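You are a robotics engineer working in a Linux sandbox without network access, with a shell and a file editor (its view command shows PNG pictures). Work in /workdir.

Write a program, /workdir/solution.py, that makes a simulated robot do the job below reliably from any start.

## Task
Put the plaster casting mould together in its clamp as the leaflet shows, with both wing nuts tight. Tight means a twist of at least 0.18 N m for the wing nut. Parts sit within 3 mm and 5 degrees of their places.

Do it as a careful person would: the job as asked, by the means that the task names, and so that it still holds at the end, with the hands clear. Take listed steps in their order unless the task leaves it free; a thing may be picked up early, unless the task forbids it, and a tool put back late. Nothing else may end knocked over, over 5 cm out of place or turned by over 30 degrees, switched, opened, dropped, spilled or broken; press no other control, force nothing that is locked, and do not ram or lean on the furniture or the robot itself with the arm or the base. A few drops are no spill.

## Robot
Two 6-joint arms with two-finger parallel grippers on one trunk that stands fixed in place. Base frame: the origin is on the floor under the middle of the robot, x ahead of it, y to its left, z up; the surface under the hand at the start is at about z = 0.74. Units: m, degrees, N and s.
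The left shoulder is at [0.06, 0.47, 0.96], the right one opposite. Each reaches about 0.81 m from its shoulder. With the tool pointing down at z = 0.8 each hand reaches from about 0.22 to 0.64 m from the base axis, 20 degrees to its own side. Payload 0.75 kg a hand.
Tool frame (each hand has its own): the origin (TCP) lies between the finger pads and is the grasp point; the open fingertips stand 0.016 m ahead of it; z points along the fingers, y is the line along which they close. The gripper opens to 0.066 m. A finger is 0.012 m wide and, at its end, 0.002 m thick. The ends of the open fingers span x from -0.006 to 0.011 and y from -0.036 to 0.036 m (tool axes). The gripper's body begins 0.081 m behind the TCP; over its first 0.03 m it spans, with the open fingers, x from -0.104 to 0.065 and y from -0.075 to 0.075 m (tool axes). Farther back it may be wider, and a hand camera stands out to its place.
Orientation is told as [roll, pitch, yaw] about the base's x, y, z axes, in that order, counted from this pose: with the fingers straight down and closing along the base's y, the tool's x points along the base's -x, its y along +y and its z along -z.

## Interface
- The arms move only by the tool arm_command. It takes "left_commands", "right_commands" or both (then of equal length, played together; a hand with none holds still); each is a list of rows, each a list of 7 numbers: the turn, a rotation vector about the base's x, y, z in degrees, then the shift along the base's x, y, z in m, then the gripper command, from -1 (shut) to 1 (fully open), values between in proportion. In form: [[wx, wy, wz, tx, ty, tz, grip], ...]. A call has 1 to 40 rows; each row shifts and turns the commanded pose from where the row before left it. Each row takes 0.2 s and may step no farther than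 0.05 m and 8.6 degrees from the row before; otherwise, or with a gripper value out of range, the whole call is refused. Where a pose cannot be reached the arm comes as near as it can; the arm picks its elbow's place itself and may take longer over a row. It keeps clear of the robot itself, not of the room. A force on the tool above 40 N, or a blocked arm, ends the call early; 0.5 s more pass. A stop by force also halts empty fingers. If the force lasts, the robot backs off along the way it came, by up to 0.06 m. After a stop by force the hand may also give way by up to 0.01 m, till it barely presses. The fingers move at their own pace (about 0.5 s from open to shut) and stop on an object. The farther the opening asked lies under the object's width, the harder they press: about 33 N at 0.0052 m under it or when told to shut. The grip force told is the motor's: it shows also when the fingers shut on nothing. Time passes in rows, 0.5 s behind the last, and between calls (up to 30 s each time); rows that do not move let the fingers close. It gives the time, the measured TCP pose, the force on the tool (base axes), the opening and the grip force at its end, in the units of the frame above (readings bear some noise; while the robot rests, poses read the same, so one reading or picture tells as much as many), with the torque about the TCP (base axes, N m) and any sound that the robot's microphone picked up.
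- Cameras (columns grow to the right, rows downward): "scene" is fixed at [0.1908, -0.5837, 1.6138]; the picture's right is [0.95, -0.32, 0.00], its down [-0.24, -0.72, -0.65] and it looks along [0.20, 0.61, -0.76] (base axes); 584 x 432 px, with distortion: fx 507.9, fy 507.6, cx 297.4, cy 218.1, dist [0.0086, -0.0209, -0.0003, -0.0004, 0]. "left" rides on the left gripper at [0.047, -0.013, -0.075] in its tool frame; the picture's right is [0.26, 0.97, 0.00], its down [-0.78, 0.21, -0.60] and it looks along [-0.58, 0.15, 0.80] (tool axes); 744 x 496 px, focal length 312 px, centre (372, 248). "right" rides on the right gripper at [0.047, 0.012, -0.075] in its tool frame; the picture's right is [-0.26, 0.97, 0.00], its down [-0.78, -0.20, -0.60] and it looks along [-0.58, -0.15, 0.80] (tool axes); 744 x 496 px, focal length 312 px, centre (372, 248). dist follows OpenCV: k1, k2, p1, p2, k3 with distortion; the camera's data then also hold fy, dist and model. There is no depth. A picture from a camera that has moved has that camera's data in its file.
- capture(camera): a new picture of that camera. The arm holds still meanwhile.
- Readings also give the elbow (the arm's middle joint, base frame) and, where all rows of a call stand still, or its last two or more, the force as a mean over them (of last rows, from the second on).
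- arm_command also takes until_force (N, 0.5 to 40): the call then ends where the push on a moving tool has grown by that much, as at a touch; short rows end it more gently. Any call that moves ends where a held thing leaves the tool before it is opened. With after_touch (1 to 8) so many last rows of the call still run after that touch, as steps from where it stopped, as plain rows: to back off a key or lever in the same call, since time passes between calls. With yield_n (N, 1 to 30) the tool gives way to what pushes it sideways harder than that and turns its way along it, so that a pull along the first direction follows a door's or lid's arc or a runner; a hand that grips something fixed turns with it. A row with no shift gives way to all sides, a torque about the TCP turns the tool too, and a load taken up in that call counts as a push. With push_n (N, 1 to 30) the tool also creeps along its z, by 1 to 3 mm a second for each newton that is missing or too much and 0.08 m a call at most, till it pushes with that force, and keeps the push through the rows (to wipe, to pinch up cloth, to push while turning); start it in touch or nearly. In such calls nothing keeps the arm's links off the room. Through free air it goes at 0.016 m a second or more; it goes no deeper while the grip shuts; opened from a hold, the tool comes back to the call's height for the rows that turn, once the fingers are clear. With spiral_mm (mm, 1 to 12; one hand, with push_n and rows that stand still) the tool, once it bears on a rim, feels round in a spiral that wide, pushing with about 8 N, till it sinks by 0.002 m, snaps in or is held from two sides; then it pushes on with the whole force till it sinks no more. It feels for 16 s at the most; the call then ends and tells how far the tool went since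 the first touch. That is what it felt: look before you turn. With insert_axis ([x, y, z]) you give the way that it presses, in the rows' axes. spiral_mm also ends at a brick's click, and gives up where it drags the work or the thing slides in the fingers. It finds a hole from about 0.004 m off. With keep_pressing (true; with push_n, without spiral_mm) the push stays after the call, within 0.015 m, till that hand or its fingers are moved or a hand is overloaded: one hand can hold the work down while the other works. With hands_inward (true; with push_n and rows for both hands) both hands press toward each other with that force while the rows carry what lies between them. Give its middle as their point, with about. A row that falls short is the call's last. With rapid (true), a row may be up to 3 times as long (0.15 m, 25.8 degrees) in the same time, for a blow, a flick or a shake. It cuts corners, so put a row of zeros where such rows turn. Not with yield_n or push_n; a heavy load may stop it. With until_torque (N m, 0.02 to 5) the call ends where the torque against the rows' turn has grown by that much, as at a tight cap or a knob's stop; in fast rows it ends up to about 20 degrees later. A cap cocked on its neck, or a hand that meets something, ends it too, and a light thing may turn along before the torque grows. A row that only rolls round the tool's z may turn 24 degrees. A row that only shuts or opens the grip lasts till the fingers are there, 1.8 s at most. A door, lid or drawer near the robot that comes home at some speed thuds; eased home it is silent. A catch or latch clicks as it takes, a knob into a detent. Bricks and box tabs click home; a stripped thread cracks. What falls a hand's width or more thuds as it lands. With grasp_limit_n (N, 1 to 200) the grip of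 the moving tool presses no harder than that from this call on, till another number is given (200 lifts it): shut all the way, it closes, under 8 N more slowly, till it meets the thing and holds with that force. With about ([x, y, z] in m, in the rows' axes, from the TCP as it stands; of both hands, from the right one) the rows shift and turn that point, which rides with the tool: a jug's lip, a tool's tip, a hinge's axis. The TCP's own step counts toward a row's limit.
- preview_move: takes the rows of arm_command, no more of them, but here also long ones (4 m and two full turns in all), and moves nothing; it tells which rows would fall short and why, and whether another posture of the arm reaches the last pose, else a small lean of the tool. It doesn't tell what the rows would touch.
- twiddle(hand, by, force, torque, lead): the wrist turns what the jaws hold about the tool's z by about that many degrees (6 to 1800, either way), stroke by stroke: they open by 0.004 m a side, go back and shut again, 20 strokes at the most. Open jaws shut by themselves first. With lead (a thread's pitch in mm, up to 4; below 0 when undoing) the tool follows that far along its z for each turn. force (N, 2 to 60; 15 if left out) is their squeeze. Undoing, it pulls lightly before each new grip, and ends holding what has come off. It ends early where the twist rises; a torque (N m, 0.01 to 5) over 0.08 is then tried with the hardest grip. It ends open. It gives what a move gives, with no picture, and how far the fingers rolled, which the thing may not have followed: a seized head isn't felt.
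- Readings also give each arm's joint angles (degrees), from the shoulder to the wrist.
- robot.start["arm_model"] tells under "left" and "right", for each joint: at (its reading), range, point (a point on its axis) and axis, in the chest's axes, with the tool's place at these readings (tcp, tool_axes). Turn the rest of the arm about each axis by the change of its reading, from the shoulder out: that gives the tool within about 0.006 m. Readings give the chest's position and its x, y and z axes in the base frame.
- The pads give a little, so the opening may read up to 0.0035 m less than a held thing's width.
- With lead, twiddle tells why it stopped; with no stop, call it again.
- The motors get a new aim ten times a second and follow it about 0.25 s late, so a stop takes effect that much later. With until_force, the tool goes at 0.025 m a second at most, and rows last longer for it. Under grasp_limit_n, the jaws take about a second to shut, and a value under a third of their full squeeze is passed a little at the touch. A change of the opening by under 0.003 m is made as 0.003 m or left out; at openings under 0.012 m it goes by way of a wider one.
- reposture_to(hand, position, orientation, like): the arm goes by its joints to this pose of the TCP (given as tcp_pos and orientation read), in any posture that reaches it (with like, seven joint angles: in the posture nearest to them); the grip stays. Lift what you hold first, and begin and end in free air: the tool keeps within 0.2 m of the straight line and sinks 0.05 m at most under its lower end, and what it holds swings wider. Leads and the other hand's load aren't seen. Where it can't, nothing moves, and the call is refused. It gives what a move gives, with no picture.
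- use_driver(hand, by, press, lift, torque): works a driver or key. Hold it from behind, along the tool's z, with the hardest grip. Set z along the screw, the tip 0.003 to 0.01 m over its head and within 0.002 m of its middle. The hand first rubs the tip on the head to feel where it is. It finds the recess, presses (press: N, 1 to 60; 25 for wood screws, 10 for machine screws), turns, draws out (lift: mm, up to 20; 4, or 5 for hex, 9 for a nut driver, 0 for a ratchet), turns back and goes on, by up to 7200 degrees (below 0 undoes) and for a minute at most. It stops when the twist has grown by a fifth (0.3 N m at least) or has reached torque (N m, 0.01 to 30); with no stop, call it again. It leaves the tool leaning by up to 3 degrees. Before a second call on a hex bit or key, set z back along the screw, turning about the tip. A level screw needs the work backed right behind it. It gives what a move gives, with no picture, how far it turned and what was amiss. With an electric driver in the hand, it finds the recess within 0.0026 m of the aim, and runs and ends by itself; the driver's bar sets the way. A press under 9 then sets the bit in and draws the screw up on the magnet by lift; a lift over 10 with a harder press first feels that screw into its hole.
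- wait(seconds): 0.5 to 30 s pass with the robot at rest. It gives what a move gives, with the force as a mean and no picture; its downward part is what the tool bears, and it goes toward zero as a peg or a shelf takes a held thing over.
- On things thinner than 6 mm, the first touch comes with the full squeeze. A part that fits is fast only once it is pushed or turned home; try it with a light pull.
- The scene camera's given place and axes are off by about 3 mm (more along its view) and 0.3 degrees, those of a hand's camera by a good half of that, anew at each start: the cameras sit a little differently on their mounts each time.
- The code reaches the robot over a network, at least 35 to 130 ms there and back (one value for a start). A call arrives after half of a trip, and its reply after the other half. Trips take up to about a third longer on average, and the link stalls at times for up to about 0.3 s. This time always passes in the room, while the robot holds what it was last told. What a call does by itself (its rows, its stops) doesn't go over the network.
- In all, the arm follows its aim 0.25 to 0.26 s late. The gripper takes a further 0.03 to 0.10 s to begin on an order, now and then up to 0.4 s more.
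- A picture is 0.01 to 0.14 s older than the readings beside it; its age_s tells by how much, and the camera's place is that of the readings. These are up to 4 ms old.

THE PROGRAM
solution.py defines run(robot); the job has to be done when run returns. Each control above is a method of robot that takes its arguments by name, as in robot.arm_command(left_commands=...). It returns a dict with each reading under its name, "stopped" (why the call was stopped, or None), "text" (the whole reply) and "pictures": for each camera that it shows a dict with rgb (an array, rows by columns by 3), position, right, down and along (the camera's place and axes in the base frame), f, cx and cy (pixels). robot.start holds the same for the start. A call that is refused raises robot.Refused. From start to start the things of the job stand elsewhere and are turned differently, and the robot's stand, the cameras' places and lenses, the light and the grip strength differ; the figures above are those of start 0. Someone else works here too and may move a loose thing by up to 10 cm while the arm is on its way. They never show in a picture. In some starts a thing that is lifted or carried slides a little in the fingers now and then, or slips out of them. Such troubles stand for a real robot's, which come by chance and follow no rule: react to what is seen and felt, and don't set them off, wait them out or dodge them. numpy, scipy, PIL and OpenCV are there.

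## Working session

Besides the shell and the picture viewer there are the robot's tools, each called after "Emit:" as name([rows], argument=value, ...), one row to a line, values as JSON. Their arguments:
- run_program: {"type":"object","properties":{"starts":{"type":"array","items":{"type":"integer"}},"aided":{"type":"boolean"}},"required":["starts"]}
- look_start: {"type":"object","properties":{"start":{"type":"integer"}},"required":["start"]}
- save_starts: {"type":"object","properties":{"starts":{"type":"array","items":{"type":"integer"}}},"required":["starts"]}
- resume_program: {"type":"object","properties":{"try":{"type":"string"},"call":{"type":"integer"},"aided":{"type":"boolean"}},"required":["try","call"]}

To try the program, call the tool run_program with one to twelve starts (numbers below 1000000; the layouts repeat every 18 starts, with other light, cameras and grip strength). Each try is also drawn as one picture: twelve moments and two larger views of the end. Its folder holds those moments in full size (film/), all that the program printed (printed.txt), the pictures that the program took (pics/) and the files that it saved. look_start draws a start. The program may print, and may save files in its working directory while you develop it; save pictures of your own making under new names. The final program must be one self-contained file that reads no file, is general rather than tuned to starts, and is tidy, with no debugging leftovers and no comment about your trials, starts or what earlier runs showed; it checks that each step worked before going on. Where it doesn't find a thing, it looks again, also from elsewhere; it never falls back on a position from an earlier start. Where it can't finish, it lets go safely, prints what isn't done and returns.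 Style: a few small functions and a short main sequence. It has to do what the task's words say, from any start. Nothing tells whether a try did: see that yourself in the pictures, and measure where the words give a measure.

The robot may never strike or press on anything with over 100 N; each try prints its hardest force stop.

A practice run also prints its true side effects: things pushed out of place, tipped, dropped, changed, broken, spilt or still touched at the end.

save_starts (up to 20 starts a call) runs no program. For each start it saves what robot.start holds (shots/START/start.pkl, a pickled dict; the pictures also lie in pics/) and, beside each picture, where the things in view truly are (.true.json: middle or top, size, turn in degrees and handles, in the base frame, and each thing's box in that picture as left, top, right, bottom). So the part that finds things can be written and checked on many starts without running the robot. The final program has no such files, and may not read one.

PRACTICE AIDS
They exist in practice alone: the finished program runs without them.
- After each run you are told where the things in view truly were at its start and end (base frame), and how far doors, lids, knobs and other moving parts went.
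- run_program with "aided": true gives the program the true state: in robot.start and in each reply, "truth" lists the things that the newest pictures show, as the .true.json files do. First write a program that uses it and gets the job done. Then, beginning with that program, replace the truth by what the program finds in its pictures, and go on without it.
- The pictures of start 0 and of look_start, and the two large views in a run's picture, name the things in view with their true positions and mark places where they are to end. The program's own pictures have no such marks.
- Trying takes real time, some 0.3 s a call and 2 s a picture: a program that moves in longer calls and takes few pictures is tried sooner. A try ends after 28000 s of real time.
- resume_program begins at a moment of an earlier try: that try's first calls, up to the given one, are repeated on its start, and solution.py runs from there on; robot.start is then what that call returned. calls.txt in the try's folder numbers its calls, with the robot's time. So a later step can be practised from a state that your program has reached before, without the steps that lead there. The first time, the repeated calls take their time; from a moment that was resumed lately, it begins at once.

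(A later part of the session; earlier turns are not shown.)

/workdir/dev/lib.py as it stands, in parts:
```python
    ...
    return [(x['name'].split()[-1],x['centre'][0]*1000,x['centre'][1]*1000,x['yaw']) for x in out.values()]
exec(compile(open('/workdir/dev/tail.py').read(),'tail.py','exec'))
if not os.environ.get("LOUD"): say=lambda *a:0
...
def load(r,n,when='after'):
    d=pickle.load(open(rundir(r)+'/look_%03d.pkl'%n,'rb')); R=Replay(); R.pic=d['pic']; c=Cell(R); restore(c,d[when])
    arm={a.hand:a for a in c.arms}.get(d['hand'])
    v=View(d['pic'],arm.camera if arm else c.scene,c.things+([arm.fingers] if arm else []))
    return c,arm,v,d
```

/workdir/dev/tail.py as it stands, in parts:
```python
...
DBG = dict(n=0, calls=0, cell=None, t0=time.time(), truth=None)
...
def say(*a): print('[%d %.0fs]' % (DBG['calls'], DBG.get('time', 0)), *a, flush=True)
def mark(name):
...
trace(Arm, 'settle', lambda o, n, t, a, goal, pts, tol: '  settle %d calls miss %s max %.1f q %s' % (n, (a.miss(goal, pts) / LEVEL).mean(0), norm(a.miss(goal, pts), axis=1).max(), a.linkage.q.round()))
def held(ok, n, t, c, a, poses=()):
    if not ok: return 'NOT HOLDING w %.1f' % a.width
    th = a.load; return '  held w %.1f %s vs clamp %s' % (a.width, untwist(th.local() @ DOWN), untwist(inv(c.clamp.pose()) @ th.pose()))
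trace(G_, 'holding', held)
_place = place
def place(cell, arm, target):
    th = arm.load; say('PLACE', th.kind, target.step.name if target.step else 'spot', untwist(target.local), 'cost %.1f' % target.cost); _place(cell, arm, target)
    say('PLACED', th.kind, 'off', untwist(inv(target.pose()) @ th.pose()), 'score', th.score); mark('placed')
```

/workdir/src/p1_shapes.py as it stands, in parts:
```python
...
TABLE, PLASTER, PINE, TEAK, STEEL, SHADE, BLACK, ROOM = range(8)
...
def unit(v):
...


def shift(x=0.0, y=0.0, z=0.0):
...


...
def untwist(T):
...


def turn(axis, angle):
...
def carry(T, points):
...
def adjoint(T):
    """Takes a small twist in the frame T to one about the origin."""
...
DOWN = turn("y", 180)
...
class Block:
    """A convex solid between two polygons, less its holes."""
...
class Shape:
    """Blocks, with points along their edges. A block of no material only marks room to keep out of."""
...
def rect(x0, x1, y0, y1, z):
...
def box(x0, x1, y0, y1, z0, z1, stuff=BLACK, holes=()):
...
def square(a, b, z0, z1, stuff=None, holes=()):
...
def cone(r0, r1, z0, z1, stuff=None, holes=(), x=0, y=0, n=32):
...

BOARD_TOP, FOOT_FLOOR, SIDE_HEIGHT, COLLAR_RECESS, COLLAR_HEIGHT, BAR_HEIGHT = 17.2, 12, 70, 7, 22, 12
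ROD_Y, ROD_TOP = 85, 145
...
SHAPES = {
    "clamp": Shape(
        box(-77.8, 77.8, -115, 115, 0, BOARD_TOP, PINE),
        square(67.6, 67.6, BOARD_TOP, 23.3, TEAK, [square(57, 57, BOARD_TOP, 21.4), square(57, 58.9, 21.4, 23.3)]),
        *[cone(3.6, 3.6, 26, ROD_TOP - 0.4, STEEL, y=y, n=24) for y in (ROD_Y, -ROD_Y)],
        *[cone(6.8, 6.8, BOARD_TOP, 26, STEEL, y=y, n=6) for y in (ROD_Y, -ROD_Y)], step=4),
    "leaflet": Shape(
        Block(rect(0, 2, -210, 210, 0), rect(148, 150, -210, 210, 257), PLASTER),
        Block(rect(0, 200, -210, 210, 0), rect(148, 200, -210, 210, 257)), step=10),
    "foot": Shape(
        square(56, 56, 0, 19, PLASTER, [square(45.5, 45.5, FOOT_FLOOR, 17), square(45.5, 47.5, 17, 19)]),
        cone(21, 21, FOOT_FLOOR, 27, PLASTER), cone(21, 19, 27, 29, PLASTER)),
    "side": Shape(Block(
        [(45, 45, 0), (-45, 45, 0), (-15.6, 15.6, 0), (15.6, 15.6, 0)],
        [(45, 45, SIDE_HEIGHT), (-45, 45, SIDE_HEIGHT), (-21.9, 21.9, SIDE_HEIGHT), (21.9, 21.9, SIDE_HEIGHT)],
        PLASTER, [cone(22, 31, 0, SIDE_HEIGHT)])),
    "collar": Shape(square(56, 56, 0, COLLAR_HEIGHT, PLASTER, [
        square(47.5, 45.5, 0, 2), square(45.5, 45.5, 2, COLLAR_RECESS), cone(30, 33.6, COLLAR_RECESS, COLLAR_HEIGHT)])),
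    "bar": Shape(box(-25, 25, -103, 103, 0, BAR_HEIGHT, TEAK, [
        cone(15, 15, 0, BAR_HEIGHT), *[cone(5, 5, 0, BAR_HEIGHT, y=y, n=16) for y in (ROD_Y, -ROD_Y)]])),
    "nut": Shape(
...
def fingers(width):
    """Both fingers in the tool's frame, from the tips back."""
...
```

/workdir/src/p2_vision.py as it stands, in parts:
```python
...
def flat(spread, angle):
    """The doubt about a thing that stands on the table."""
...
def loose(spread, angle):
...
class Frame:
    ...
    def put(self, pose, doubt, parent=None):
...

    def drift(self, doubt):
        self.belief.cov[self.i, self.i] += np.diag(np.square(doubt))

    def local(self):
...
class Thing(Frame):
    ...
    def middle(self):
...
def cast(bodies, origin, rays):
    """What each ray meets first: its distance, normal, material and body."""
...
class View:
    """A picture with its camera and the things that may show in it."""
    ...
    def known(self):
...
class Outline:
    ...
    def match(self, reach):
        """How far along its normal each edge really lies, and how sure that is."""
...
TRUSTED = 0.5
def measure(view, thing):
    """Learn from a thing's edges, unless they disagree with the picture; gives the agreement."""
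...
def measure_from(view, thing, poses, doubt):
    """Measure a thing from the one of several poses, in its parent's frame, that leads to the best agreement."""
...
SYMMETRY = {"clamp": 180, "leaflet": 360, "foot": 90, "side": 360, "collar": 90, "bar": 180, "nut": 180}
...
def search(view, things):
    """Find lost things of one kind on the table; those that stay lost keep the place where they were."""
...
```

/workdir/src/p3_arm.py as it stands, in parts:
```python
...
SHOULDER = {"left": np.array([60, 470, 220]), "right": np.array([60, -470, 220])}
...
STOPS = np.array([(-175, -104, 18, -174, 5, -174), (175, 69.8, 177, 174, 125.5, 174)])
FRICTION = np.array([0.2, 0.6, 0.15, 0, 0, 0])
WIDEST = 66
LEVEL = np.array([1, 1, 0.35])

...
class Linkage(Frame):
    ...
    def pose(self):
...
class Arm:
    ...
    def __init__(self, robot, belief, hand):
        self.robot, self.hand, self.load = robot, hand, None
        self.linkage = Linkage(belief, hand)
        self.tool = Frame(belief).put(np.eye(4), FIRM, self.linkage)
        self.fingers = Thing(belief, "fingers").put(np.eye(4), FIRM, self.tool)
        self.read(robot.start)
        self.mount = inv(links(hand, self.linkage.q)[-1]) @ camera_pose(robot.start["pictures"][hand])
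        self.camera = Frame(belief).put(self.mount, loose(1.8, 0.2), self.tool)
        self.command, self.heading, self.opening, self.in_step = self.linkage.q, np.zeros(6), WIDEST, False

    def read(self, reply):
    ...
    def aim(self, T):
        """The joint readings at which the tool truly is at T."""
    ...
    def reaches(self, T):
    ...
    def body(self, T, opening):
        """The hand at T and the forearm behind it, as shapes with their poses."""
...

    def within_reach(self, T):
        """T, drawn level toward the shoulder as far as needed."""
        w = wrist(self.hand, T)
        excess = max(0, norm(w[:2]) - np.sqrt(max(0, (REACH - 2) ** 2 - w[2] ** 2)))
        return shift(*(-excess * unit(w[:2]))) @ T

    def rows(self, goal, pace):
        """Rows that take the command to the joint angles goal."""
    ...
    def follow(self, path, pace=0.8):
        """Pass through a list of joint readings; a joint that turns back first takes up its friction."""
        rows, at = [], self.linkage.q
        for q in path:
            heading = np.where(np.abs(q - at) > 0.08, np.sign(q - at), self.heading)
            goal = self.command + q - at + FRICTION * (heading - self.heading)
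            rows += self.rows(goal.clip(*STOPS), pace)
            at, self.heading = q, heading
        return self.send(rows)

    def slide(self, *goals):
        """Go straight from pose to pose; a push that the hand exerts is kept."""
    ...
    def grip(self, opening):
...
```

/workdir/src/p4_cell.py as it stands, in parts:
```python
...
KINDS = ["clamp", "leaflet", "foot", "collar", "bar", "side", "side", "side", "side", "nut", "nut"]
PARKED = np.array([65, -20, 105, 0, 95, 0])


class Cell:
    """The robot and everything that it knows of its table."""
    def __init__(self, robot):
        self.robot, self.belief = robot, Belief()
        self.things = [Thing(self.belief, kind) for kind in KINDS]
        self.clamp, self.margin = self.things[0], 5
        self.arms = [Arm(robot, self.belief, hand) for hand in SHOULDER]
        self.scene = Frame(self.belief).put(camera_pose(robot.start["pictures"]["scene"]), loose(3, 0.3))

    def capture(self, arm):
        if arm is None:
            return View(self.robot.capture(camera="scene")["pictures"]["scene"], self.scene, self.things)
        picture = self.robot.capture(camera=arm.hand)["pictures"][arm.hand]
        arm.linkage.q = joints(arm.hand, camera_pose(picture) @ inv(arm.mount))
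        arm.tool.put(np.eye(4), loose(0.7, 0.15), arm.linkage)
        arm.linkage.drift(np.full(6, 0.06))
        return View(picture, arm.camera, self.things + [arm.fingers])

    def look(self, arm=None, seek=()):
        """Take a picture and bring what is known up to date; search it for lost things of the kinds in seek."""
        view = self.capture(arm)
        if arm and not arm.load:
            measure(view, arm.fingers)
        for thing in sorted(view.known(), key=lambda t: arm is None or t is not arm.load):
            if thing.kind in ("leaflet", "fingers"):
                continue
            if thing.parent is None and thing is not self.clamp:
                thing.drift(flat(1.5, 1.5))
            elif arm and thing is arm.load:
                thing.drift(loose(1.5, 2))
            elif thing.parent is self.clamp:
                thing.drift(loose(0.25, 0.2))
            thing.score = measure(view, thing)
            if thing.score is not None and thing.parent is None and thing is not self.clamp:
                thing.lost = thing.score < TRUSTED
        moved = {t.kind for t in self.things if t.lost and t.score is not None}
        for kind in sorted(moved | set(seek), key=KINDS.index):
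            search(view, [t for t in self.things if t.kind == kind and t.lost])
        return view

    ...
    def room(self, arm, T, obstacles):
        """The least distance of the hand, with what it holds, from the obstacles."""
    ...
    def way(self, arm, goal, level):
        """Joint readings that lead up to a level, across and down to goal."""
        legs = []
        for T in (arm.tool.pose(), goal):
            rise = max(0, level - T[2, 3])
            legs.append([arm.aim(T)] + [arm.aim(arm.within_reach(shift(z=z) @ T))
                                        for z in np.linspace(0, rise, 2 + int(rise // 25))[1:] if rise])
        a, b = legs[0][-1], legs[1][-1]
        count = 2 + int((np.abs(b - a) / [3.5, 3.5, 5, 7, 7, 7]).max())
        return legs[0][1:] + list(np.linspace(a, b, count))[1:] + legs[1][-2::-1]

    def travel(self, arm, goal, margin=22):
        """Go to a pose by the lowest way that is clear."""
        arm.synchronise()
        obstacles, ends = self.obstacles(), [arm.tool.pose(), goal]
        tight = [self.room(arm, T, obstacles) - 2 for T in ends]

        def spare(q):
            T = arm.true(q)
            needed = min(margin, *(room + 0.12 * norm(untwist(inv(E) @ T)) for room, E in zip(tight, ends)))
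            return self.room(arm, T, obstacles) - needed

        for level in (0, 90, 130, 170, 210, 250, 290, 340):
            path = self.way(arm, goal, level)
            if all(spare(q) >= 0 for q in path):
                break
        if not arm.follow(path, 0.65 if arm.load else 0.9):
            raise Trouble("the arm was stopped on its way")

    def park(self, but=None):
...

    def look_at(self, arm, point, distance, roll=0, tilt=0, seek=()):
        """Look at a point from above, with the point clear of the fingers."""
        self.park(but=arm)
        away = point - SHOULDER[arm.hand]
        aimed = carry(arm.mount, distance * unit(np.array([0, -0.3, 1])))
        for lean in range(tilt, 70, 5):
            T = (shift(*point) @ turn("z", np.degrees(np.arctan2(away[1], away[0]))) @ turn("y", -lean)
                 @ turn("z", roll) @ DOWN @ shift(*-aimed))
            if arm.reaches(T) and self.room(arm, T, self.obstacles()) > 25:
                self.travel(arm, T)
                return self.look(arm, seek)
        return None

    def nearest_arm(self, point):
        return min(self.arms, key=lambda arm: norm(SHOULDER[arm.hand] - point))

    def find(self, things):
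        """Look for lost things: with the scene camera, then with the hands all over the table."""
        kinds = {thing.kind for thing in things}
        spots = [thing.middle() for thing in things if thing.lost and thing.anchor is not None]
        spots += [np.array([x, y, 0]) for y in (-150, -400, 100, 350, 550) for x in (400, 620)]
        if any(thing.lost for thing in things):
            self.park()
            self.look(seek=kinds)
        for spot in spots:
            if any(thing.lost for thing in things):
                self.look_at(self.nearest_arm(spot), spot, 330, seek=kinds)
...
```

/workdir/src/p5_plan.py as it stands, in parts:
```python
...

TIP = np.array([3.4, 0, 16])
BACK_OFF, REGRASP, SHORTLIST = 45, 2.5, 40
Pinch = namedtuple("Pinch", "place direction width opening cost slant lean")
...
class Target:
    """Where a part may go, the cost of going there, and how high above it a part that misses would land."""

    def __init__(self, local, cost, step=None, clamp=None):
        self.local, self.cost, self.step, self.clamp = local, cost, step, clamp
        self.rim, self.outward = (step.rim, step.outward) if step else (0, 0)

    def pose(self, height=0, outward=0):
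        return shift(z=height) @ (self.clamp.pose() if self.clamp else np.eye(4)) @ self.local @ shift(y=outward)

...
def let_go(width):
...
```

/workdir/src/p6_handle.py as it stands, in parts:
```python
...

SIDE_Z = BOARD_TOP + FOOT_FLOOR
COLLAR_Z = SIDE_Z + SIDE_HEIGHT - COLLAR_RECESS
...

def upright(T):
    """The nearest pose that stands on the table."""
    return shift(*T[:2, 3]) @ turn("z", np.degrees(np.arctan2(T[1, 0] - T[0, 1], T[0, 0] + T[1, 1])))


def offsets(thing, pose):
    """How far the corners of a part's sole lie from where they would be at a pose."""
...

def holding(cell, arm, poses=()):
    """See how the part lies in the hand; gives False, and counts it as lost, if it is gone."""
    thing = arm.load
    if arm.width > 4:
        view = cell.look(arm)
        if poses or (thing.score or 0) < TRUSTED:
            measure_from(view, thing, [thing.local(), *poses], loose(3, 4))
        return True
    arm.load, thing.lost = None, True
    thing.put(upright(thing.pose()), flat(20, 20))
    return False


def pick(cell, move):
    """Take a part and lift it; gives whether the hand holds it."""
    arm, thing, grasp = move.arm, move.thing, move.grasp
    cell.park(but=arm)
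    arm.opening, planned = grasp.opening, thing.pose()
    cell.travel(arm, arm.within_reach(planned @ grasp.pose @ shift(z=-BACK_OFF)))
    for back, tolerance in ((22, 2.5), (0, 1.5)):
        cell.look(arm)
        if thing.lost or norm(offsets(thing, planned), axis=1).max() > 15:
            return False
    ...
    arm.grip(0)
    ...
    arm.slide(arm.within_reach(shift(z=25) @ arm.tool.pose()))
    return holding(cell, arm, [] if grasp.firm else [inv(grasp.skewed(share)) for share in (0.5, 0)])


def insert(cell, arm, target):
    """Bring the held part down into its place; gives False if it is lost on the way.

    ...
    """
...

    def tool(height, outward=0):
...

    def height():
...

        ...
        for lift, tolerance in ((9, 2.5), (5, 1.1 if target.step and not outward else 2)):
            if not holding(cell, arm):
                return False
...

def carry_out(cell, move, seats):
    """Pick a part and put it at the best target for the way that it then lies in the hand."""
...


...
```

```bash
cd /workdir; python - <<'E'
def sub(p,*pairs):
    s=open(p).read()
    for a,b in pairs:
        assert s.count(a)==1,(p,a,s.count(a)); s=s.replace(a,b)
    open(p,'w').write(s)
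def cut(p,a,b,new):
    s=open(p).read(); i=s.index(a); j=s.index(b,i) if b else len(s); open(p,'w').write(s[:i]+new+s[j:])
p='src/p1_shapes.py'
cut(p,'BOARD_TOP, FOOT_FLOOR','WING =','''def mitred(inner, outer, z):
    return [(outer, outer, z), (-outer, outer, z), (-inner, inner, z), (inner, inner, z)]


BOARD_TOP, FOOT_FLOOR, SIDE_HEIGHT, RECESS, COLLAR_HEIGHT, BAR_HEIGHT = 18, 14, 70, 6, 22, 12
ROD_Y, ROD_TOP = 85, 145
CAVITY = cone(22, 31, 0, SIDE_HEIGHT)
''')
cut(p,'    "clamp": Shape(','    "leaflet"','''    "clamp": Shape(
        box(-78, 78, -115.2, 115.2, 0, 16.7, PINE),
        Block(rect(-78, 78, -115.2, 115.2, 16.7), rect(-76.7, 76.7, -113.9, 113.9, BOARD_TOP), PINE),
        square(67.7, 67.7, BOARD_TOP, 23.5, TEAK, [square(57, 57, BOARD_TOP, 22), square(57, 58.7, 22, 23.5)]),
        *[cone(3.6, 3.6, 24.8, ROD_TOP - 0.5, STEEL, y=y, n=24) for y in (ROD_Y, -ROD_Y)],
        *[cone(7.3, 7.3, BOARD_TOP, 24.8, STEEL, y=y, n=6) for y in (ROD_Y, -ROD_Y)], step=4),
''')
cut(p,'    "foot": Shape(','    "nut"','''    "foot": Shape(
        square(56, 56, 0, 19.8, PLASTER, [square(45.5, 45.5, FOOT_FLOOR, 18), square(45.5, 47.5, 18, 19.8)]),
        cone(20.8, 20.8, FOOT_FLOOR, 27, PLASTER), cone(20.8, 19, 27, 29, PLASTER)),
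    "side": Shape(
        Block(mitred(15.4, 44.8, 0), mitred(21.6, 44.8, 68.9), PLASTER, [CAVITY]),
        Block(mitred(21.6, 44.8, 68.9), mitred(21.7, 43.8, SIDE_HEIGHT), PLASTER, [CAVITY])),
    "collar": Shape(square(56, 56, 0, COLLAR_HEIGHT, PLASTER, [
        square(47.5, 45.5, 0, 2), square(45.5, 45.5, 2, RECESS), cone(30, 34, RECESS, COLLAR_HEIGHT)])),
    "bar": Shape(box(-24.9, 24.9, -103, 103, 0, BAR_HEIGHT, TEAK, [
        cone(14.9, 14.9, 0, BAR_HEIGHT), *[cone(4.6, 4.6, 0, BAR_HEIGHT, y=y, n=16) for y in (ROD_Y, -ROD_Y)]])),
''')
p='src/p2_vision.py'
sub(p,('''    def drift(self, doubt):
        self.belief.cov[self.i, self.i] += np.diag(np.square(doubt))
''','''    def drift(self, doubt, about=np.eye(4)):
        root = adjoint(about) * doubt
        self.belief.cov[self.i, self.i] += root @ root.T

    def rattle(self, play, kept=0.85):
        """Forget a share of what was learnt about a frame that has only so much play."""
        self.belief.mean[self.i] *= kept
        self.belief.cov[self.i] *= kept
        self.belief.cov[:, self.i] *= kept
        self.drift(play * np.sqrt(1 - kept ** 2))
'''))
p='src/p3_arm.py'
sub(p,('''WIDEST = 66
''','''WIDEST, TIP = 66, np.array([3.4, 0, 16])
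'''),
('''        rows, at = [], self.linkage.q
        for q in path:
            heading = np.where(np.abs(q - at) > 0.08, np.sign(q - at), self.heading)
            goal = self.command + q - at + FRICTION * (heading - self.heading)
            rows += self.rows(goal.clip(*STOPS), pace)
            at, self.heading = q, heading
''','''        rows, at = [], self.linkage.q
        sag = self.command - at - FRICTION * self.heading
        for q in path:
            self.heading = np.where(np.abs(q - at) > 0.08, np.sign(q - at), self.heading)
            rows += self.rows((q + sag + FRICTION * self.heading).clip(*STOPS), pace)
            at = q
'''),
('''    def within_reach(self, T):''','''    def viewpoint(self, point, distance, tilt, roll=0, swing=0):
        """The tool pose from which the camera sees a point, clear of the fingers."""
        away = point - SHOULDER[self.hand]
        return (shift(*point) @ turn("z", swing + np.degrees(np.arctan2(away[1], away[0]))) @ turn("y", -tilt)
                @ turn("z", roll) @ DOWN @ shift(*-carry(self.mount, distance * unit(np.array([0, -0.3, 1])))))

    def within_reach(self, T):'''))
p='src/p4_cell.py'
sub(p,('''PARKED = np.array([65, -20, 105, 0, 95, 0])
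''','''PARKED = np.array([65, -20, 105, 0, 95, 0])
PLAY = {"foot": flat(0.7, 0.5), "side": flat(0.4, 0.4), "collar": flat(0.5, 0.4), "bar": flat(0.7, 0.4), "nut": flat(0.2, 0)}
SLIP = np.array([1, 0.3, 1, 1, 1.5, 1])
'''),
('''        self.clamp, self.margin = self.things[0], 5''','''        self.clamp, self.foot, self.margin = self.things[0], self.things[2], 5'''),
('''        arm.tool.put(np.eye(4), loose(0.7, 0.15), arm.linkage)
        arm.linkage.drift(np.full(6, 0.06))
        return View(picture, arm.camera, self.things + [arm.fingers])''','''        if np.abs(arm.linkage.q - arm.seen_at).max() > 0.05:
            arm.tool.put(np.eye(4), loose(0.7, 0.15), arm.linkage)
            arm.linkage.drift(np.full(6, 0.06))
        arm.seen_at = arm.linkage.q
        return View(picture, arm.camera, self.things + [a.fingers for a in self.arms])

    def other(self, arm):
        return self.arms[arm is self.arms[0]]'''),
('''        for thing in sorted(view.known(), key=lambda t: arm is None or t is not arm.load):
            if thing.kind in ("leaflet", "fingers"):
                continue
            if thing.parent is None and thing is not self.clamp:
                thing.drift(flat(1.5, 1.5))
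            elif arm and thing is arm.load:
                thing.drift(loose(1.5, 2))
            elif thing.parent is self.clamp:
                thing.drift(loose(0.25, 0.2))
''','''        for thing in sorted(view.known(), key=lambda t: t.parent is not None and not t.seat):
            if thing.kind in ("leaflet", "fingers"):
                continue
            if thing.seat:
                thing.rattle(PLAY[thing.kind])
            elif thing.parent is None and thing is not self.clamp:
                thing.drift(flat(1.5, 1.5))
'''),
('''        legs = []
        for T in (arm.tool.pose(), goal):
            rise = max(0, level - T[2, 3])
            legs.append([arm.aim(T)] + [arm.aim(arm.within_reach(shift(z=z) @ T))
''','''        legs = []
        for T in (arm.tool.pose(), goal):
            rise = max(0, level - T[2, 3])
            legs.append([arm.aim(T)] + [arm.aim(arm.within_reach(shift(z=z) @ T)).clip(*STOPS)
'''),
('''        obstacles, ends = self.obstacles(), [arm.tool.pose(), goal]
''','''        other = self.other(arm)
        obstacles, ends = self.obstacles() + other.body(other.tool.pose(), other.opening), [arm.tool.pose(), goal]
'''))
cut(p,'    def look_at(','    def nearest_arm','''    def look_at(self, arm, point, distance, roll=0, tilt=0, seek=()):
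        """Look at a point from above, or as nearly so as the arm reaches."""
        self.park(but=arm)
        for lean in range(tilt, 70, 5):
            T = arm.viewpoint(point, distance, lean, roll)
            if arm.reaches(T) and self.room(arm, T, self.obstacles()) > 25:
                self.travel(arm, T)
                return self.look(arm, seek)
        return None

    def watch(self, arm, thing, pose, tools):
        """Bring the other hand's camera to where it best sees a thing at a pose while arm works at these tool poses."""
        watcher, points = self.other(arm), carry(pose, thing.shape.points[::7])
        obstacles = self.obstacles(but=[thing]) + [body for T in tools for body in arm.body(T, arm.opening)]
        best = np.inf, None
        for distance, tilt, swing in product((230, 270, 320, 380), (25, 40, 55), (-30, -15, 0, 15, 30)):
            T = watcher.viewpoint(carry(pose, thing.shape.centre) * [1, 1, 0.8], distance, tilt, swing=swing)
            cost = distance / 100 + ((tilt - 40) / 25) ** 2 + (swing / 50) ** 2
            if cost < best[0] and watcher.reaches(T) and self.room(watcher, T, obstacles) > 28:
                eye = (T @ watcher.mount)[:3, 3]
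                hidden = cast(obstacles, eye, unit(points - eye))[0] < norm(points - eye, axis=1) - 2
                best = min(best, (cost + 4 * hidden.mean(), T), key=lambda b: b[0])
        if best[1] is not None:
            self.travel(watcher, best[1])

''')
sub('src/p3_arm.py',('''        self.command, self.heading, self.opening, self.in_step = self.linkage.q, np.zeros(6), WIDEST, False''','''        self.command, self.heading, self.opening, self.in_step = self.linkage.q, np.zeros(6), WIDEST, False
        self.seen_at = np.zeros(6)'''))
p='src/p5_plan.py'
sub(p,('TIP = np.array([3.4, 0, 16])\n',''),
('def __init__(self, local, cost, step=None, clamp=None):\n        self.local, self.cost, self.step, self.clamp = local, cost, step, clamp','def __init__(self, local, cost, step=None, base=None):\n        self.local, self.cost, self.step, self.base = local, cost, step, base'),
('(self.clamp.pose() if self.clamp else np.eye(4))','(self.base.pose() if self.base else np.eye(4))'))
p='src/p6_handle.py'
cut(p,'SIDE_Z =','def upright','''COLLAR_Z = FOOT_FLOOR + SIDE_HEIGHT - RECESS
BAR_Z = BOARD_TOP + COLLAR_Z + COLLAR_HEIGHT
THREAD_Z = ROD_TOP - 7.2
Step = namedtuple("Step", "name kind pose rim outward leans", defaults=(0, (0,)))
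STEPS = [
    Step("foot", "foot", shift(z=BOARD_TOP), RECESS),
    Step("back side", "side", shift(z=FOOT_FLOOR) @ turn("z", -90), RECESS, 5, leans=(0, 3, 6, 9)),
    Step("left side", "side", shift(z=FOOT_FLOOR), RECESS, 5),
    Step("right side", "side", shift(z=FOOT_FLOOR) @ turn("z", 180), RECESS, 5),
    Step("front side", "side", shift(z=FOOT_FLOOR) @ turn("z", 90), RECESS, 6),
    Step("collar", "collar", shift(z=COLLAR_Z), RECESS),
    Step("bar", "bar", shift(z=BAR_Z), ROD_TOP - BAR_Z),
    Step("left wing nut", "nut", shift(0, ROD_Y, THREAD_Z), ROD_TOP - THREAD_Z),
    Step("right wing nut", "nut", shift(0, -ROD_Y, THREAD_Z), ROD_TOP - THREAD_Z),
]
FINGERTIPS = TIP + [[0, 10, 0], [0, -10, 0]]


def seats(cell, step):
    """The poses in which a part may go into its place. The sides and the collar go by the foot."""
    base = cell.foot if step.kind in ("side", "collar") else cell.clamp
    heel = shift(*SHAPES[step.kind].sole[0])
    return [Target(step.pose @ turn("z", yaw) @ heel @ turn("x", lean) @ inv(heel), lean / 2, step, base)
            for yaw in range(0, 360, 15 if step.kind == "nut" else SYMMETRY[step.kind]) for lean in step.leans]


''')
cut(p,'def holding(','def pick(','''def holding(cell, arm, watched=False, poses=()):
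    """See how the part lies in the hand; gives False, and counts it as lost, if it is gone."""
    thing = arm.load
    if arm.width < 4:
        arm.load, thing.lost = None, True
        thing.put(upright(thing.pose()), flat(20, 20))
        return False
    fingertips = inv(thing.local()) @ shift(*TIP)
    thing.drift(SLIP / 2, fingertips)
    for eye in [arm] + [cell.other(arm)] * watched:
        view = cell.look(eye)
    if poses:
        measure_from(view, thing, [thing.local(), *poses], loose(3, 4))
    elif thing.score is not None and thing.score < TRUSTED:
        thing.drift(4 * SLIP, fingertips)
        thing.score = measure(view, thing)
    return True


''')
sub(p,('''    return holding(cell, arm, [] if grasp.firm''','''    return holding(cell, arm, poses=[] if grasp.firm'''))
s=open(p).read(); a=s.index('def insert('); b=s.index('def place(')
s=s[:a]+s[a:b].replace('holding(cell, arm)','holding(cell, arm, bool(target.step))')+s[b:]; open(p,'w').write(s)
cut(p,'def place(','def carry_out','''def place(cell, arm, target):
    """Put the held part down at a target, draw back and see where it is."""
    thing, step = arm.load, target.step
    down, above = (T @ inv(thing.local()) for T in (target.pose(), target.above()))
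    cell.travel(arm, arm.within_reach(above))
    if step:
        cell.watch(arm, thing, target.pose(), [down, above, down @ shift(z=-BACK_OFF)])
    if not insert(cell, arm, target):
        return
    arm.grip(let_go(arm.width))
    arm.load, held = None, thing.pose()
    if step:
        thing.put(step.pose, PLAY[thing.kind], target.base).seat = step
    else:
        thing.put(upright(held), flat(2, 2))
    arm.slide(arm.within_reach(arm.tool.pose() @ shift(z=-BACK_OFF)))
    cell.look(arm)
    if step:
        cell.look(cell.other(arm))


''')
sub('dev/tail.py',("def held(ok, n, t, c, a, poses=()):","def held(ok, n, t, c, a, watched=False, poses=()):"),
("""    th = a.load; return '  held w %.1f %s vs clamp %s' % (a.width, untwist(th.local() @ DOWN), untwist(inv(c.clamp.pose()) @ th.pose()))""",
"""    th = a.load; T = DBG.get('target'); tr = [np.array(x['centre']) * 1000 - [0, 0, 740] - th.middle() for x in DBG['truth'] or [] if th.kind in x['name']]
    return '  held w %.1f sc %s %s' % (a.width, th.score, untwist(th.local() @ DOWN)) + (' off %s rot %s' % (offsets(th, T.pose()).mean(0), untwist(th.pose() @ inv(T.pose()))[3:]) if T else '') + (' err %s' % -min(tr, key=norm) if tr else '')"""),
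("th = arm.load; say('PLACE',","DBG['target'] = target; th = arm.load; say('PLACE',"),
("mark('placed')","mark('placed'); DBG['target'] = None"))
sub('dev/lib.py',("c.things+([arm.fingers] if arm else [])","c.things+([a.fingers for a in c.arms] if arm else [])"))
E
python build.py e7.py
```

```text
1331 lines
```

Emit:
run_program(starts=[0], aided=true)

```text
start 0: the program ran to its end; ended at 603 s after 379 calls; force stops 0; side effects: none; picture: runs/017_start0/film.png
truly, at the start (base frame, m): mould foot middle [0.335, 0.266, 0.754], turned 130.0 degrees; mould side middle [0.441, -0.287, 0.775], turned 176.0 degrees; mould side middle [0.316, -0.048, 0.775], turned -31.0 degrees; mould side middle [0.613, 0.074, 0.775], turned 25.0 degrees; mould side middle [0.619, -0.157, 0.775], turned -78.0 degrees; pouring collar middle [0.369, 0.452, 0.751], turned 80.0 degrees; clamp bar middle [0.518, 0.3, 0.746], turned 78.0 degrees; wing nut middle [0.555, -0.333, 0.75], turned -33.0 degrees; wing nut middle [0.357, -0.148, 0.75], turned 101.0 degrees
truly, at the end (base frame, m): mould foot middle [0.486, 0.0, 0.772], turned -180.0 degrees; mould side middle [0.517, 0.0, 0.807], turned 90.0 degrees; mould side middle [0.456, 0.0, 0.807], turned -90.0 degrees; mould side middle [0.486, -0.03, 0.807], turned 0.0 degrees; pouring collar middle [0.487, -0.001, 0.847], turned -90.0 degrees; clamp bar middle [0.485, 0.0, 0.864], turned 90.0 degrees; wing nut middle [0.485, -0.085, 0.888], turned -44.0 degrees; wing nut middle [0.485, 0.085, 0.888], turned 92.0 degrees; leaflet middle [0.806, -0.007, 0.873], turned -97.0 degrees
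5  0.7 -0.3]
[354 558s] PICK True w 38.4 in hand [-2.   0.  -0.3  0.1 -0.6 -0.1] score 0.82671034
[354 558s] PLACE nut right wing nut [  0.  -85.  137.8   0.    0.   45. ] cost 0.0
[357 567s] look 144 right cl94 le79 co96 ba70 nu76 jump [-0.5  0.6  0.9  0.  -0.3  0. ] 0.7s
[358 567s] look 145 left cl68 le79 ba78 nu44 jump [-0.6 -0.5  0.4 -0.1 -0.1  0.3] 0.7s
[358 567s]   held w 38.4 sc None [ 1.9  0.  23.2  0.4  4.2 -0. ] off [-4.3  2.1 25.6] rot [ 0.3 -0.   0.4] err [-1.7  2.  -0.5]
[359 570s]   settle 1 calls miss [-0.9 -1.6  0.8] max 1.9 q [43. 47. 43. -3. 85.  1.]
[360 570s] look 146 right cl93 le79 co94 ba65 nu78 jump [-0.4 -0.7 -0.3 -0.  -0.1  0. ] 0.6s
[361 570s] look 147 left cl67 le79 ba75 nu49 jump [-0.4  0.2  0.3 -0.  -0.  -0. ] 0.8s
[361 570s]   held w 38.4 sc None [ 1.9  0.  23.1  0.4  4.2  0. ] off [ 0.5  0.8 15.2] rot [-0.3  0.2 -0. ] err [-0.9  1.8  0.2]
[363 573s]   settle 2 calls miss [-1.  -0.2 -1. ] max 1.1 q [43. 47. 45. -3. 83.  1.]
[365 574s] look 148 right cl88 le79 co95 ba70 nu76 jump [-0.  -0.5 -0.3  0.  -0.1 -0.1] 0.6s
[366 574s] look 149 left cl68 le79 ba78 nu49 jump [-0.3  0.4  0.6 -0.  -0.  -0.1] 0.8s
[366 574s]   held w 38.4 sc None [ 1.9 -0.  23.1  0.4  4.2  0.2] off [ 0.4 -0.9  6.5] rot [-0.1 -0.3 -0.3] err [-1.1  2.  -0.5]
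[368 576s] look 150 right cl89 le79 co96 ba66 nu77 jump [-0.2 -0.5 -0.1  0.1 -0.1 -0. ] 0.6s
[369 576s] look 151 left cl67 le79 ba77 nu51 jump [ 0.   0.2  0.4 -0.  -0.  -0.1] 0.7s
[369 576s]   held w 38.4 sc None [ 1.9 -0.  23.1  0.5  4.2  0.3] off [1.1 0.2 5.6] rot [ 0.5 -0.2 -0.5] err [-1.4  1.9 -0.5]
[371 595s] look 152 right cl91 le79 co95 ba80 nu78 jump [-0.1 -0.   0.2  0.1 -0.1 -0. ] 0.6s
[372 595s] look 153 left cl66 le79 ba80 nu48 jump [-0.4 -0.1  1.2 -0.   0.1 -0. ] 0.6s
[372 595s]   held w 38.4 sc None [ 2.5 -0.2 22.9  0.6  5.5  0.2] off [ 0.8  0.1 -0.5] rot [ 0.8 -0.1  1. ] err [-0.8  1.7 -0.5]
[374 597s] look 154 right cl90 le79 co95 ba78 nu77 jump [ 0.3 -0.6 -0.1 -0.  -0.1 -0. ] 0.6s
[375 597s] look 155 left cl64 le79 ba79 nu48 jump [-0.   0.1  0.1  0.   0.  -0. ] 0.7s
[375 597s]   held w 38.4 sc None [ 2.6 -0.2 22.8  0.9  6.   0.1] off [ 0.7 -0.1 -0.4] rot [ 0.3 -0.2  0.4] err [-0.9  1.7 -0.4]
[378 602s] look 156 right cl80 le79 co69 ba77 nu49 jump [ 0.  -0.5 -0.2  0.  -0.2 -0. ] 0.7s
[379 602s] look 157 left cl66 le79 ba78 nu8 nu43 jump [-0.1 -0.1  0.   0.   0.  -0. ] 0.8s
[379 602s] PLACED nut off [  0.   0.   0.  -0.   0. -45.] score 0.07895136
[379 602s] MARK placed
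[379 602s] MARK end
```

```bash
cd /workdir; cat > dev/log.py <<'E'
import sys,glob,re
f=glob.glob('/workdir/runs/%03d_*'%int(sys.argv[1]))[0]+'/printed.txt'; buf=''
for l in open(f):
    l=l.rstrip(); m=re.match(r'\[(\d+) (\d+)s\] +(.*)',l)
    if not m: print(l); continue
    t=m[3]
    if t.startswith('look'):
        t=re.sub(r' (jump.*| [\d.]+s)$','',t); t=re.sub(r' le\d+','',t).replace('look ','#').replace(' right',' R').replace(' left',' L'); buf+=t+' '
    elif t.startswith('settle'): buf+='(s%s %s) '%(t.split()[1],re.search(r'max (\S+)',t)[1])
    elif t.startswith('MARK'): print(m[1],t); 
    else:
        t=re.sub(r'held w \S+ sc \S+ \[.*?\]','',t); t=re.sub(r'\s+',' ',t).replace('[ ','['); print(m[1],m[2]+'s',buf+t); buf=''
print(buf)
E
python dev/log.py 17 | cut -c1-230
```

```text
20 MARK surveyed
20 60s #1 scene cl84 fo87 co98 ba86 si98 si94 si97 si85 nu86 nu80 #2 L cl94 ba59 si100 si94 si96 nu84 nu98 #3 L cl93 fo95 ba?47 si100 si94 nu87 #4 L cl88 ba? si97 si98 si99 nu74 nu96 #5 R cl92 ba74 si86 si93 #6 R cl94 fo94 co89 ba
28 72s #9 L cl93 fo100 si94 si97 nu72 (s1 1.7) #10 L cl95 fo100 si91 si95 nu75 (s1 0.5) #11 L fo87 si86 si93 nu66  err [-1.9 -1.4 -0.3]
28 72s PICK True w 41.0 in hand [-0.2 -0.1 -1.2 -0.2 -0.1 0.1] score 0.873172
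28 72s PLACE foot foot [0. 0. 18. 0. 0. 90.] cost 0.0
32 83s #12 L cl98 fo84 si93 #13 R cl64 fo75 ba?5 nu64  off [-1.7 2.6 15.2] rot [1. 0.8 0.5] err [-2.5 -1.3 0.7]
35 86s (s1 1.0) #14 L cl97 fo88 ba? si92 #15 R cl70 fo76 ba?5 nu74  off [-0.3 0.2 13.1] rot [0.4 0.1 -0.4] err [-2.4 -0.1 -0.4]
45 94s (s7 1.4) #16 L cl97 fo86 ba? si89 #17 R cl75 fo91 ba?5 nu74  off [-1. 0.5 3.8] rot [0.1 0.1 -0.4] err [-2.3 -0.4 0.3]
48 97s #18 L cl97 fo86 ba? si93 #19 R cl73 fo98 ba?6 nu68  off [0.5 -0.3 1.6] rot [0.2 0. -0.2] err [-2.9 -0.1 0.1]
51 100s #20 L cl96 fo86 ba? si91 #21 R cl76 fo96 ba?8 nu74  off [0.7 -0.7 0.1] rot [-0.1 -0. -0. ] err [-2.8 0.7 0.6]
55 105s #22 L cl76 fo73 ba? si97 si98 nu90 #23 R cl76 fo98 ba?6 nu70 PLACED foot off [-0.7 -0.1 0. 0. 0. -90. ] score 0.97538674
55 MARK placed
55 105s PLAN side at [439.4 -289.9 35. ] right t30 s0 l0 w15 cost 3.2 seat margin 5 0.8s
64 124s #24 R ba? si100 nu90 (s1 2.3) #25 R ba? si100 nu89 (s1 1.1) #26 R ba? si83 nu91  err [-4.7 0.1 -0.7]
64 124s PICK True w 16.7 in hand [-2.4 1. 1.5 2.3 3.8 -3.9] score 0.8295734
64 124s PLACE side back side [0. 0. 14. 0. 0. -90.] cost 0.0
69 139s #27 R cl69 fo70 ba? si76 #28 L cl80 fo87 ba? si92 nu94  off [2.9 -5.3 18.5] rot [-3.5 1.5 0.5] err [-2.6 1.8 0.4]
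72 141s (s1 2.5) #29 R cl69 fo72 ba? si81 si?4 #30 L cl83 fo90 ba? si97 si? nu86  off [6.1 1.5 13.6] rot [-0.4 0. 0.3] err [-1.9 2. 0.6]
77 147s (s2 1.1) #31 R cl73 fo75 ba? si83 si? #32 L cl76 fo72 ba? si96 si? nu93  off [4.7 -1.2 6.2] rot [0.4 -0.7 -0.3] err [-1.5 1.7 0.2]
80 150s #33 R cl74 fo74 ba? si80 si?39 #34 L cl82 fo78 ba? si99 si? nu90  off [-1.2 1.1 5.7] rot [0.1 -0.2 0.5] err [-2.1 1.3 0.7]
83 153s #35 R cl69 fo63 ba? si75 si?45 #36 L cl82 fo90 ba? si93 si? nu90  off [-2.2 0.8 12.3] rot [1. 0. 0.4] err [-2.3 1.7 -0.7]
87 158s (s2 1.0) #37 R cl64 fo40 ba? si79 si?4 #38 L cl91 fo93 ba? si95 si? nu94  off [8.7 -0.6 13.3] rot [-0.3 -0.8 -0.1] err [-1.9 2.1 0.3]
91 163s (s1 0.7) #39 R cl65 fo42 ba? si74 si?45 #40 L cl89 fo93 ba? si100 si? nu92  off [-0.2 1.6 3. ] rot [0.6 0.4 -0.4] err [-2. 1.6 0. ]
94 166s #41 R cl64 fo61 ba? si76 si?42 #42 L cl89 fo92 ba? si78 si? nu94  off [-1.7 0.7 2.7] rot [0.3 1.3 -0.1] err [-2.3 2.6 2.6]
98 172s #43 R cl68 fo67 ba? si? #44 L cl91 fo92 ba? si99 si? nu97 PLACED side off [-0.2 0.6 0. 0. 0. -0.4] score 0.9929922
98 MARK placed
98 172s PLAN side at [314.9 -46.2 35. ] right t40 s0 l0 w15 cost 3.5 seat margin 5 0.3s
109 189s #45 R cl85 ba? si? si100 nu78 (s2 1.3) #46 R cl73 ba? si? si93 nu81 (s2 0.6) #47 R ba? si? si95 nu67  err [-2.9 1.1 -1.9]
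109 189s PICK True w 18.2 in hand [-0.4 -2.2 1.9 -5.7 -0.6 5.7] score 0.9517132
109 189s PLACE side left side [0. 0. 14. 0. 0. 0.] cost 0.0
115 213s #48 R cl79 ba66 si97 si? si64 #49 L cl75 si100 si53 nu81  off [-6.8 10.9 21.6] rot [0.5 0.8 -0.5] err [-0.9 2.2 -0.4]
119 216s (s2 2.5) #50 R cl77 fo90 ba56 si100 si47 #51 L cl79 si100 si61 nu77  off [0.6 2.9 12.1] rot [-0.7 -0.1 0.2] err [-1.3 2.3 0.1]
123 220s (s1 0.7) #52 R cl76 fo90 ba58 si52 #53 L cl78 si100 si71 nu75  off [-0.5 0.4 -0.1] rot [1. -0.2 0.8] err [-2. 1.6 -0.1]
126 222s #54 R cl76 fo93 ba55 si49 #55 L cl80 si100 si71 nu82  off [-0.2 0.4 0.3] rot [0.6 0.3 0.1] err [-1.4 2.5 0.3]
130 226s #56 R cl81 fo95 ba71 si97 si98 #57 L cl79 si100 si69 nu80 PLACED side off [-0. -0.7 0. 0. -0. 0. ] score 0.6875
130 MARK placed
130 226s PLAN side at [618.6 -155.7 35. ] right t25 s0 l5 w15 cost 7.3 SPOT margin 5 2.7s
143 258s #58 R cl73 si96 nu91 (s2 2.0) #59 R cl74 si98 nu93 (s3 0.7) #60 R cl70 si87  err [-1. 2.2 0.9]
143 258s PICK True w 16.3 in hand [-1.3 -1.8 -0.3 -4.3 -0.5 1.7] score 0.8657284
143 258s PLACE side spot [458.9 -234.9 0. -0. -0. -120. ] cost 3.2
146 268s #61 R si94 nu85 nu91  off [1.4 2.5 24.6] rot [1.1 -0.6 0.2] err [-2. 0.8 -0.4]
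148 270s (s1 1.0) #62 R si91 nu86 nu98  off [-0.9 -0.5 7.7] rot [0.1 0.1 0. ] err [-2.9 1.4 -0.3]
153 275s (s1 1.6) #63 R si100 nu86 nu84 PLACED side off [-1.8 0.9 -0. -0. -0. -0.1] score 1.0
153 MARK placed
153 275s PLAN side at [486.6 -248.9 35. ] right t-15 s0 l0 w15 cost 0.7 seat margin 5 0.1s
162 286s #64 R cl86 si94 si100 nu90 nu91 (s1 2.4) #65 R si93 si98 nu90 (s2 1.1) #66 R si97 nu89 nu100  err [-2.8 1. 0.1]
162 286s PICK True w 16.0 in hand [0.7 -0.4 -0.7 0.1 0.4 -0.2] score 0.96848714
162 286s PLACE side right side [0. 0. 14. 0. 0. 180.] cost 0.0
166 298s #67 R cl76 si81 nu90 #68 L cl75 si90 si83 nu88  off [-0.3 -8.1 23.8] rot [-0.1 0. -0.2] err [-1.6 2.9 0.8]
170 301s (s2 2.6) #69 R cl79 si82 nu89 #70 L cl77 si93 si96 nu88  off [-0.7 -2.1 13. ] rot [0.6 0.4 -0.1] err [-1.9 2.5 0. ]
174 304s (s1 1.5) #71 R cl80 si86 nu92 #72 L cl74 si89 si96 nu88  off [0.5 -1.2 1.9] rot [-0.6 -0.1 0.3] err [-2. 2.2 -0.1]
177 306s #73 R cl85 si82 nu89 #74 L cl78 si86 si97 nu88  off [1.2 0.4 0.3] rot [-0.4 0.1 0.1] err [-1.3 2.7 0.3]
181 310s #75 R cl84 si98 nu92 #76 L cl75 si84 si96 nu87 PLACED side off [-0.3 -0. 0. 0. 0. 0. ] score 0.9639644
181 MARK placed
181 310s PLAN side at [610.6 77.3 35. ] left t-20 s0 l-20 w15 cost 11.2 SPOT margin 5 1.9s
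191 331s #77 L cl66 si93 (s2 1.5) #78 L cl57 si95 (s1 1.1) #79 L si16  err [-2.7 4.7 5.9]
191 331s PICK True w 15.6 in hand [2.6 2. -3.1 14.8 -4.6 -6.1] score 0.883556
191 331s PLACE side spot [350.1 -50. 0. 0. 0. 90. ] cost 3.0
194 342s #80 L cl82 si72  off [-2.3 -5.7 26.8] rot [-0.7 0.1 -0.9] err [-1.2 2.7 7.8]
198 345s (s3 2.2) #81 L cl74 si71  off [-3.4 -0.1 10.2] rot [-0.2 0.5 -0.2] err [-2.1 3. 8.2]
205 352s (s5 2.5) TEXT left hand out of reach, approached as far as the arm can: row 1 (row 1: the arm can't take that pose from this posture; short by 0.0 m and 4.0 degrees)
207 354s #82 L cl57 si86 nu83 PLACED side off [-3.3 -0.8 0. -0. -0. -3.2] score 0.85849035
207 MARK placed
207 354s PLAN side at [320.8 -51.6 35. ] left t-15 s0 l0 w15 cost 0.5 seat margin 5 0.3s
218 364s #83 L cl77 si100 nu90 (s2 2.4) #84 L cl82 nu80 (s3 1.6) #85 L cl78  err [-0.8 1.2 0.2]
218 364s PICK True w 16.0 in hand [0.9 -0.1 -0.5 -0.3 0.2 -0. ] score None
218 364s PLACE side front side [0. 0. 14. 0. 0. 90.] cost 0.0
222 374s #86 L cl71 si100 nu77 #87 R cl79 co100 ba?33  off [-11.6 4.6 29.4] rot [-0.3 -0.3 0.9] err [-0.5 1.8 0.4]
226 377s (s2 1.3) #88 L cl65 fo25 ba? si59 nu76 #89 R cl79 co100 ba?31  off [-7.5 -2.1 12.9] rot [1.1 -0.6 1.8] err [-1.8 -0.8 -0.1]
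233 383s (s4 1.9) #90 L cl88 ba? si51 nu86 #91 R cl80 co100 ba?33  off [-0.9 -1.6 3.1] rot [-0. 0.5 0.1] err [-2.8 -0.5 -0.9]
236 386s #92 L cl83 ba? nu76 #93 R cl80 co100 ba?35  off [1.7 -3.9 0.2] rot [-0.3 -0.1 0.3] err [-1.7 -1.6 0.2]
240 391s #94 L cl98 fo98 ba? si100 nu74 #95 R cl79 co100 ba?32 PLACED side off [-0. -0. 0. 0. 0. -0.] score None
240 MARK placed
240 391s PLAN collar at [364.5 447.8 11. ] left t-15 s0 l0 w24 cost 1.3 seat margin 5 0.2s
252 417s #96 L co72 ba? (s2 1.5) #97 L co69 ba? (s1 1.3) #98 L co84 ba?  err [-3.1 0.6 0.4]
252 417s PICK True w 24.7 in hand [0.4 0.7 0.3 1.4 0. -1.6] score 0.8380216
252 417s PLACE collar collar [0. 0. 78. -0. -0. -90.] cost 0.0
257 432s #99 L cl99 co87 ba? nu88 #100 R cl83 co95 ba?  off [-2.6 -0.7 19.9] rot [0.4 0.5 -0.8] err [-2.1 2.3 0.9]
260 434s (s1 2.5) #101 L cl71 co88 ba? nu80 #102 R cl81 co93 ba?  off [0.6 -1.3 17.7] rot [0. -0.2 -0.3] err [-2.1 1.8 0.7]
268 440s (s5 1.0) #103 L cl71 ba? nu85 #104 R cl80 co86 ba?  off [0.6 -1.1 4.3] rot [-0.3 -1. -0. ] err [-2.2 1.9 0.3]
271 442s #105 L cl72 ba? nu79 #106 R cl78 co81 ba?  off [0.3 1.4 0.9] rot [0.4 -0.1 -0. ] err [-2.4 2.4 -0.1]
274 444s #107 L cl71 ba? nu78 #108 R cl82 co83 ba?  off [2.1 -0.6 0.1] rot [-0. -0.4 0.1] err [-1.7 2.4 0.1]
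278 449s #109 L cl79 fo23 co100 ba? nu67 #110 R cl72 co82 ba? PLACED collar off [0.3 0.7 0. 0. -0. 90.1] score 0.8220935
278 MARK placed
281 459s #111 scene cl78 co98 ba87 nu85 nu79 PLAN bar at [515. 301.3 6. ] left t-25 s0 l0 w50 cost 1.9 seat margin 5 0.4s
290 472s #112 L cl75 co62 ba86 si85 nu70 nu70 (s2 2.4) #113 L cl74 co54 ba82 si89 nu64 nu67 (s1 1.4) #114 L cl69 co68 ba62 si91 nu72 nu61  err [-2.7 3. -0.9]
290 472s PICK True w 49.4 in hand [0.7 -0. 0.4 0.4 0.1 -0.1] score 0.6185736
290 472s PLACE bar bar [0. 0. 118. 0. 0. 180.] cost 0.0
294 481s #115 L ba86 nu94 #116 R cl83 co96 ba73  off [1.9 1.1 42.9] rot [0.5 0.3 0.5] err [-0.9 3.1 -0.1]
298 484s (s2 2.5) #117 L co100 ba82 nu98 #118 R cl82 co95 ba4  off [-0. 2. 36.2] rot [0.7 -0.3 1.9] err [0.2 4.9 -0.8]
305 489s (s4 1.1) #119 L co88 ba74 nu100 #120 R cl81 ba46  off [-4.4 -0.7 25.8] rot [-0.2 0.8 -2.5] err [-2.1 2.4 -0.2]
308 491s #121 L co98 ba61 nu100 #122 R cl82 ba46  off [-0.7 -0.6 19.1] rot [-4.2 0.1 -0.7] err [-2.5 1.9 0.1]
311 494s #123 L co100 ba71 #124 R cl84 ba44  off [-0.9 -0. -0. ] rot [0. -0.3 0.1] err [-2.7 2. -0. ]
315 499s #125 L co99 ba77 nu66 #126 R cl84 ba57 PLACED bar off [0.7 -0.5 0. 0. 0. -179.9] score 0.56609577
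315 MARK placed
315 499s PLAN nut at [355.4 -146.3 10.1] left t-30 s0 l0 w19 cost 3.6 seat margin 5 0.8s
324 516s #127 L cl66 nu71 nu91 (s1 2.3) #128 L nu?48 nu86 (s1 0.8) #129 L cl77 nu? nu90  err [-2.8 1.3 0.7]
324 516s PICK True w 16.0 in hand [-0.5 -0.4 -1.4 -1. 1.1 0.4] score 0.90349436
324 516s PLACE nut left wing nut [0. 85. 137.8 0. 0. 0. ] cost 0.0
328 524s #130 L cl62 co90 ba91 nu? nu90 #131 R cl74 ba62 nu? nu64  off [2.5 4. 30.7] rot [0.1 -0.7 -0.4] err [-2.6 1.9 0.7]
331 527s (s1 2.5) #132 L cl71 co98 nu? nu88 #133 R cl75 ba62 nu? nu62  off [-1.2 -2.2 17.5] rot [-0. -0.1 -0.3] err [-2.2 1.7 0.5]
335 530s (s1 1.1) #134 L cl72 co99 nu? nu88 #135 R cl62 ba57 nu? nu7  off [0.2 -0.7 0.4] rot [-4. 0.3 -2.3] err [-1.6 2. -0.6]
338 533s #136 L cl81 co97 ba60 nu? nu80 #137 R cl70 ba58 nu? nu46  off [-0.3 -0.6 -0.5] rot [-2.8 1.5 -1.6] err [-2. 1.9 -0.6]
342 539s #138 L cl74 co97 ba80 nu? nu84 #139 R cl72 ba59 nu? nu80 PLACED nut off [-0.1 0.1 0. 0. 0. 0. ] score 0.8002916
342 MARK placed
345 547s #140 scene cl78 co97 ba77 nu83 nu64 PLAN nut at [554.7 -329.9 10.2] right t-5 s0 l0 w38 cost 0.4 seat margin 5 0.1s
354 558s #141 R nu83 (s2 2.3) #142 R nu85 (s1 1.2) #143 R nu83  err [-2.5 0.7 -0.3]
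354 558s PICK True w 38.4 in hand [-2. 0. -0.3 0.1 -0.6 -0.1] score 0.82671034
354 558s PLACE nut right wing nut [0. -85. 137.8 0. 0. 45. ] cost 0.0
358 567s #144 R cl94 co96 ba70 nu76 #145 L cl68 ba78 nu44  off [-4.3 2.1 25.6] rot [0.3 -0. 0.4] err [-1.7 2. -0.5]
361 570s (s1 1.9) #146 R cl93 co94 ba65 nu78 #147 L cl67 ba75 nu49  off [0.5 0.8 15.2] rot [-0.3 0.2 -0. ] err [-0.9 1.8 0.2]
366 574s (s2 1.1) #148 R cl88 co95 ba70 nu76 #149 L cl68 ba78 nu49  off [0.4 -0.9 6.5] rot [-0.1 -0.3 -0.3] err [-1.1 2. -0.5]
369 576s #150 R cl89 co96 ba66 nu77 #151 L cl67 ba77 nu51  off [1.1 0.2 5.6] rot [0.5 -0.2 -0.5] err [-1.4 1.9 -0.5]
372 595s #152 R cl91 co95 ba80 nu78 #153 L cl66 ba80 nu48  off [0.8 0.1 -0.5] rot [0.8 -0.1 1. ] err [-0.8 1.7 -0.5]
375 597s #154 R cl90 co95 ba78 nu77 #155 L cl64 ba79 nu48  off [0.7 -0.1 -0.4] rot [0.3 -0.2 0.4] err [-0.9 1.7 -0.4]
379 602s #156 R cl80 co69 ba77 nu49 #157 L cl66 ba78 nu8 nu43 PLACED nut off [0. 0. 0. -0. 0. -45.] score 0.07895136
379 MARK placed
379 MARK end
```

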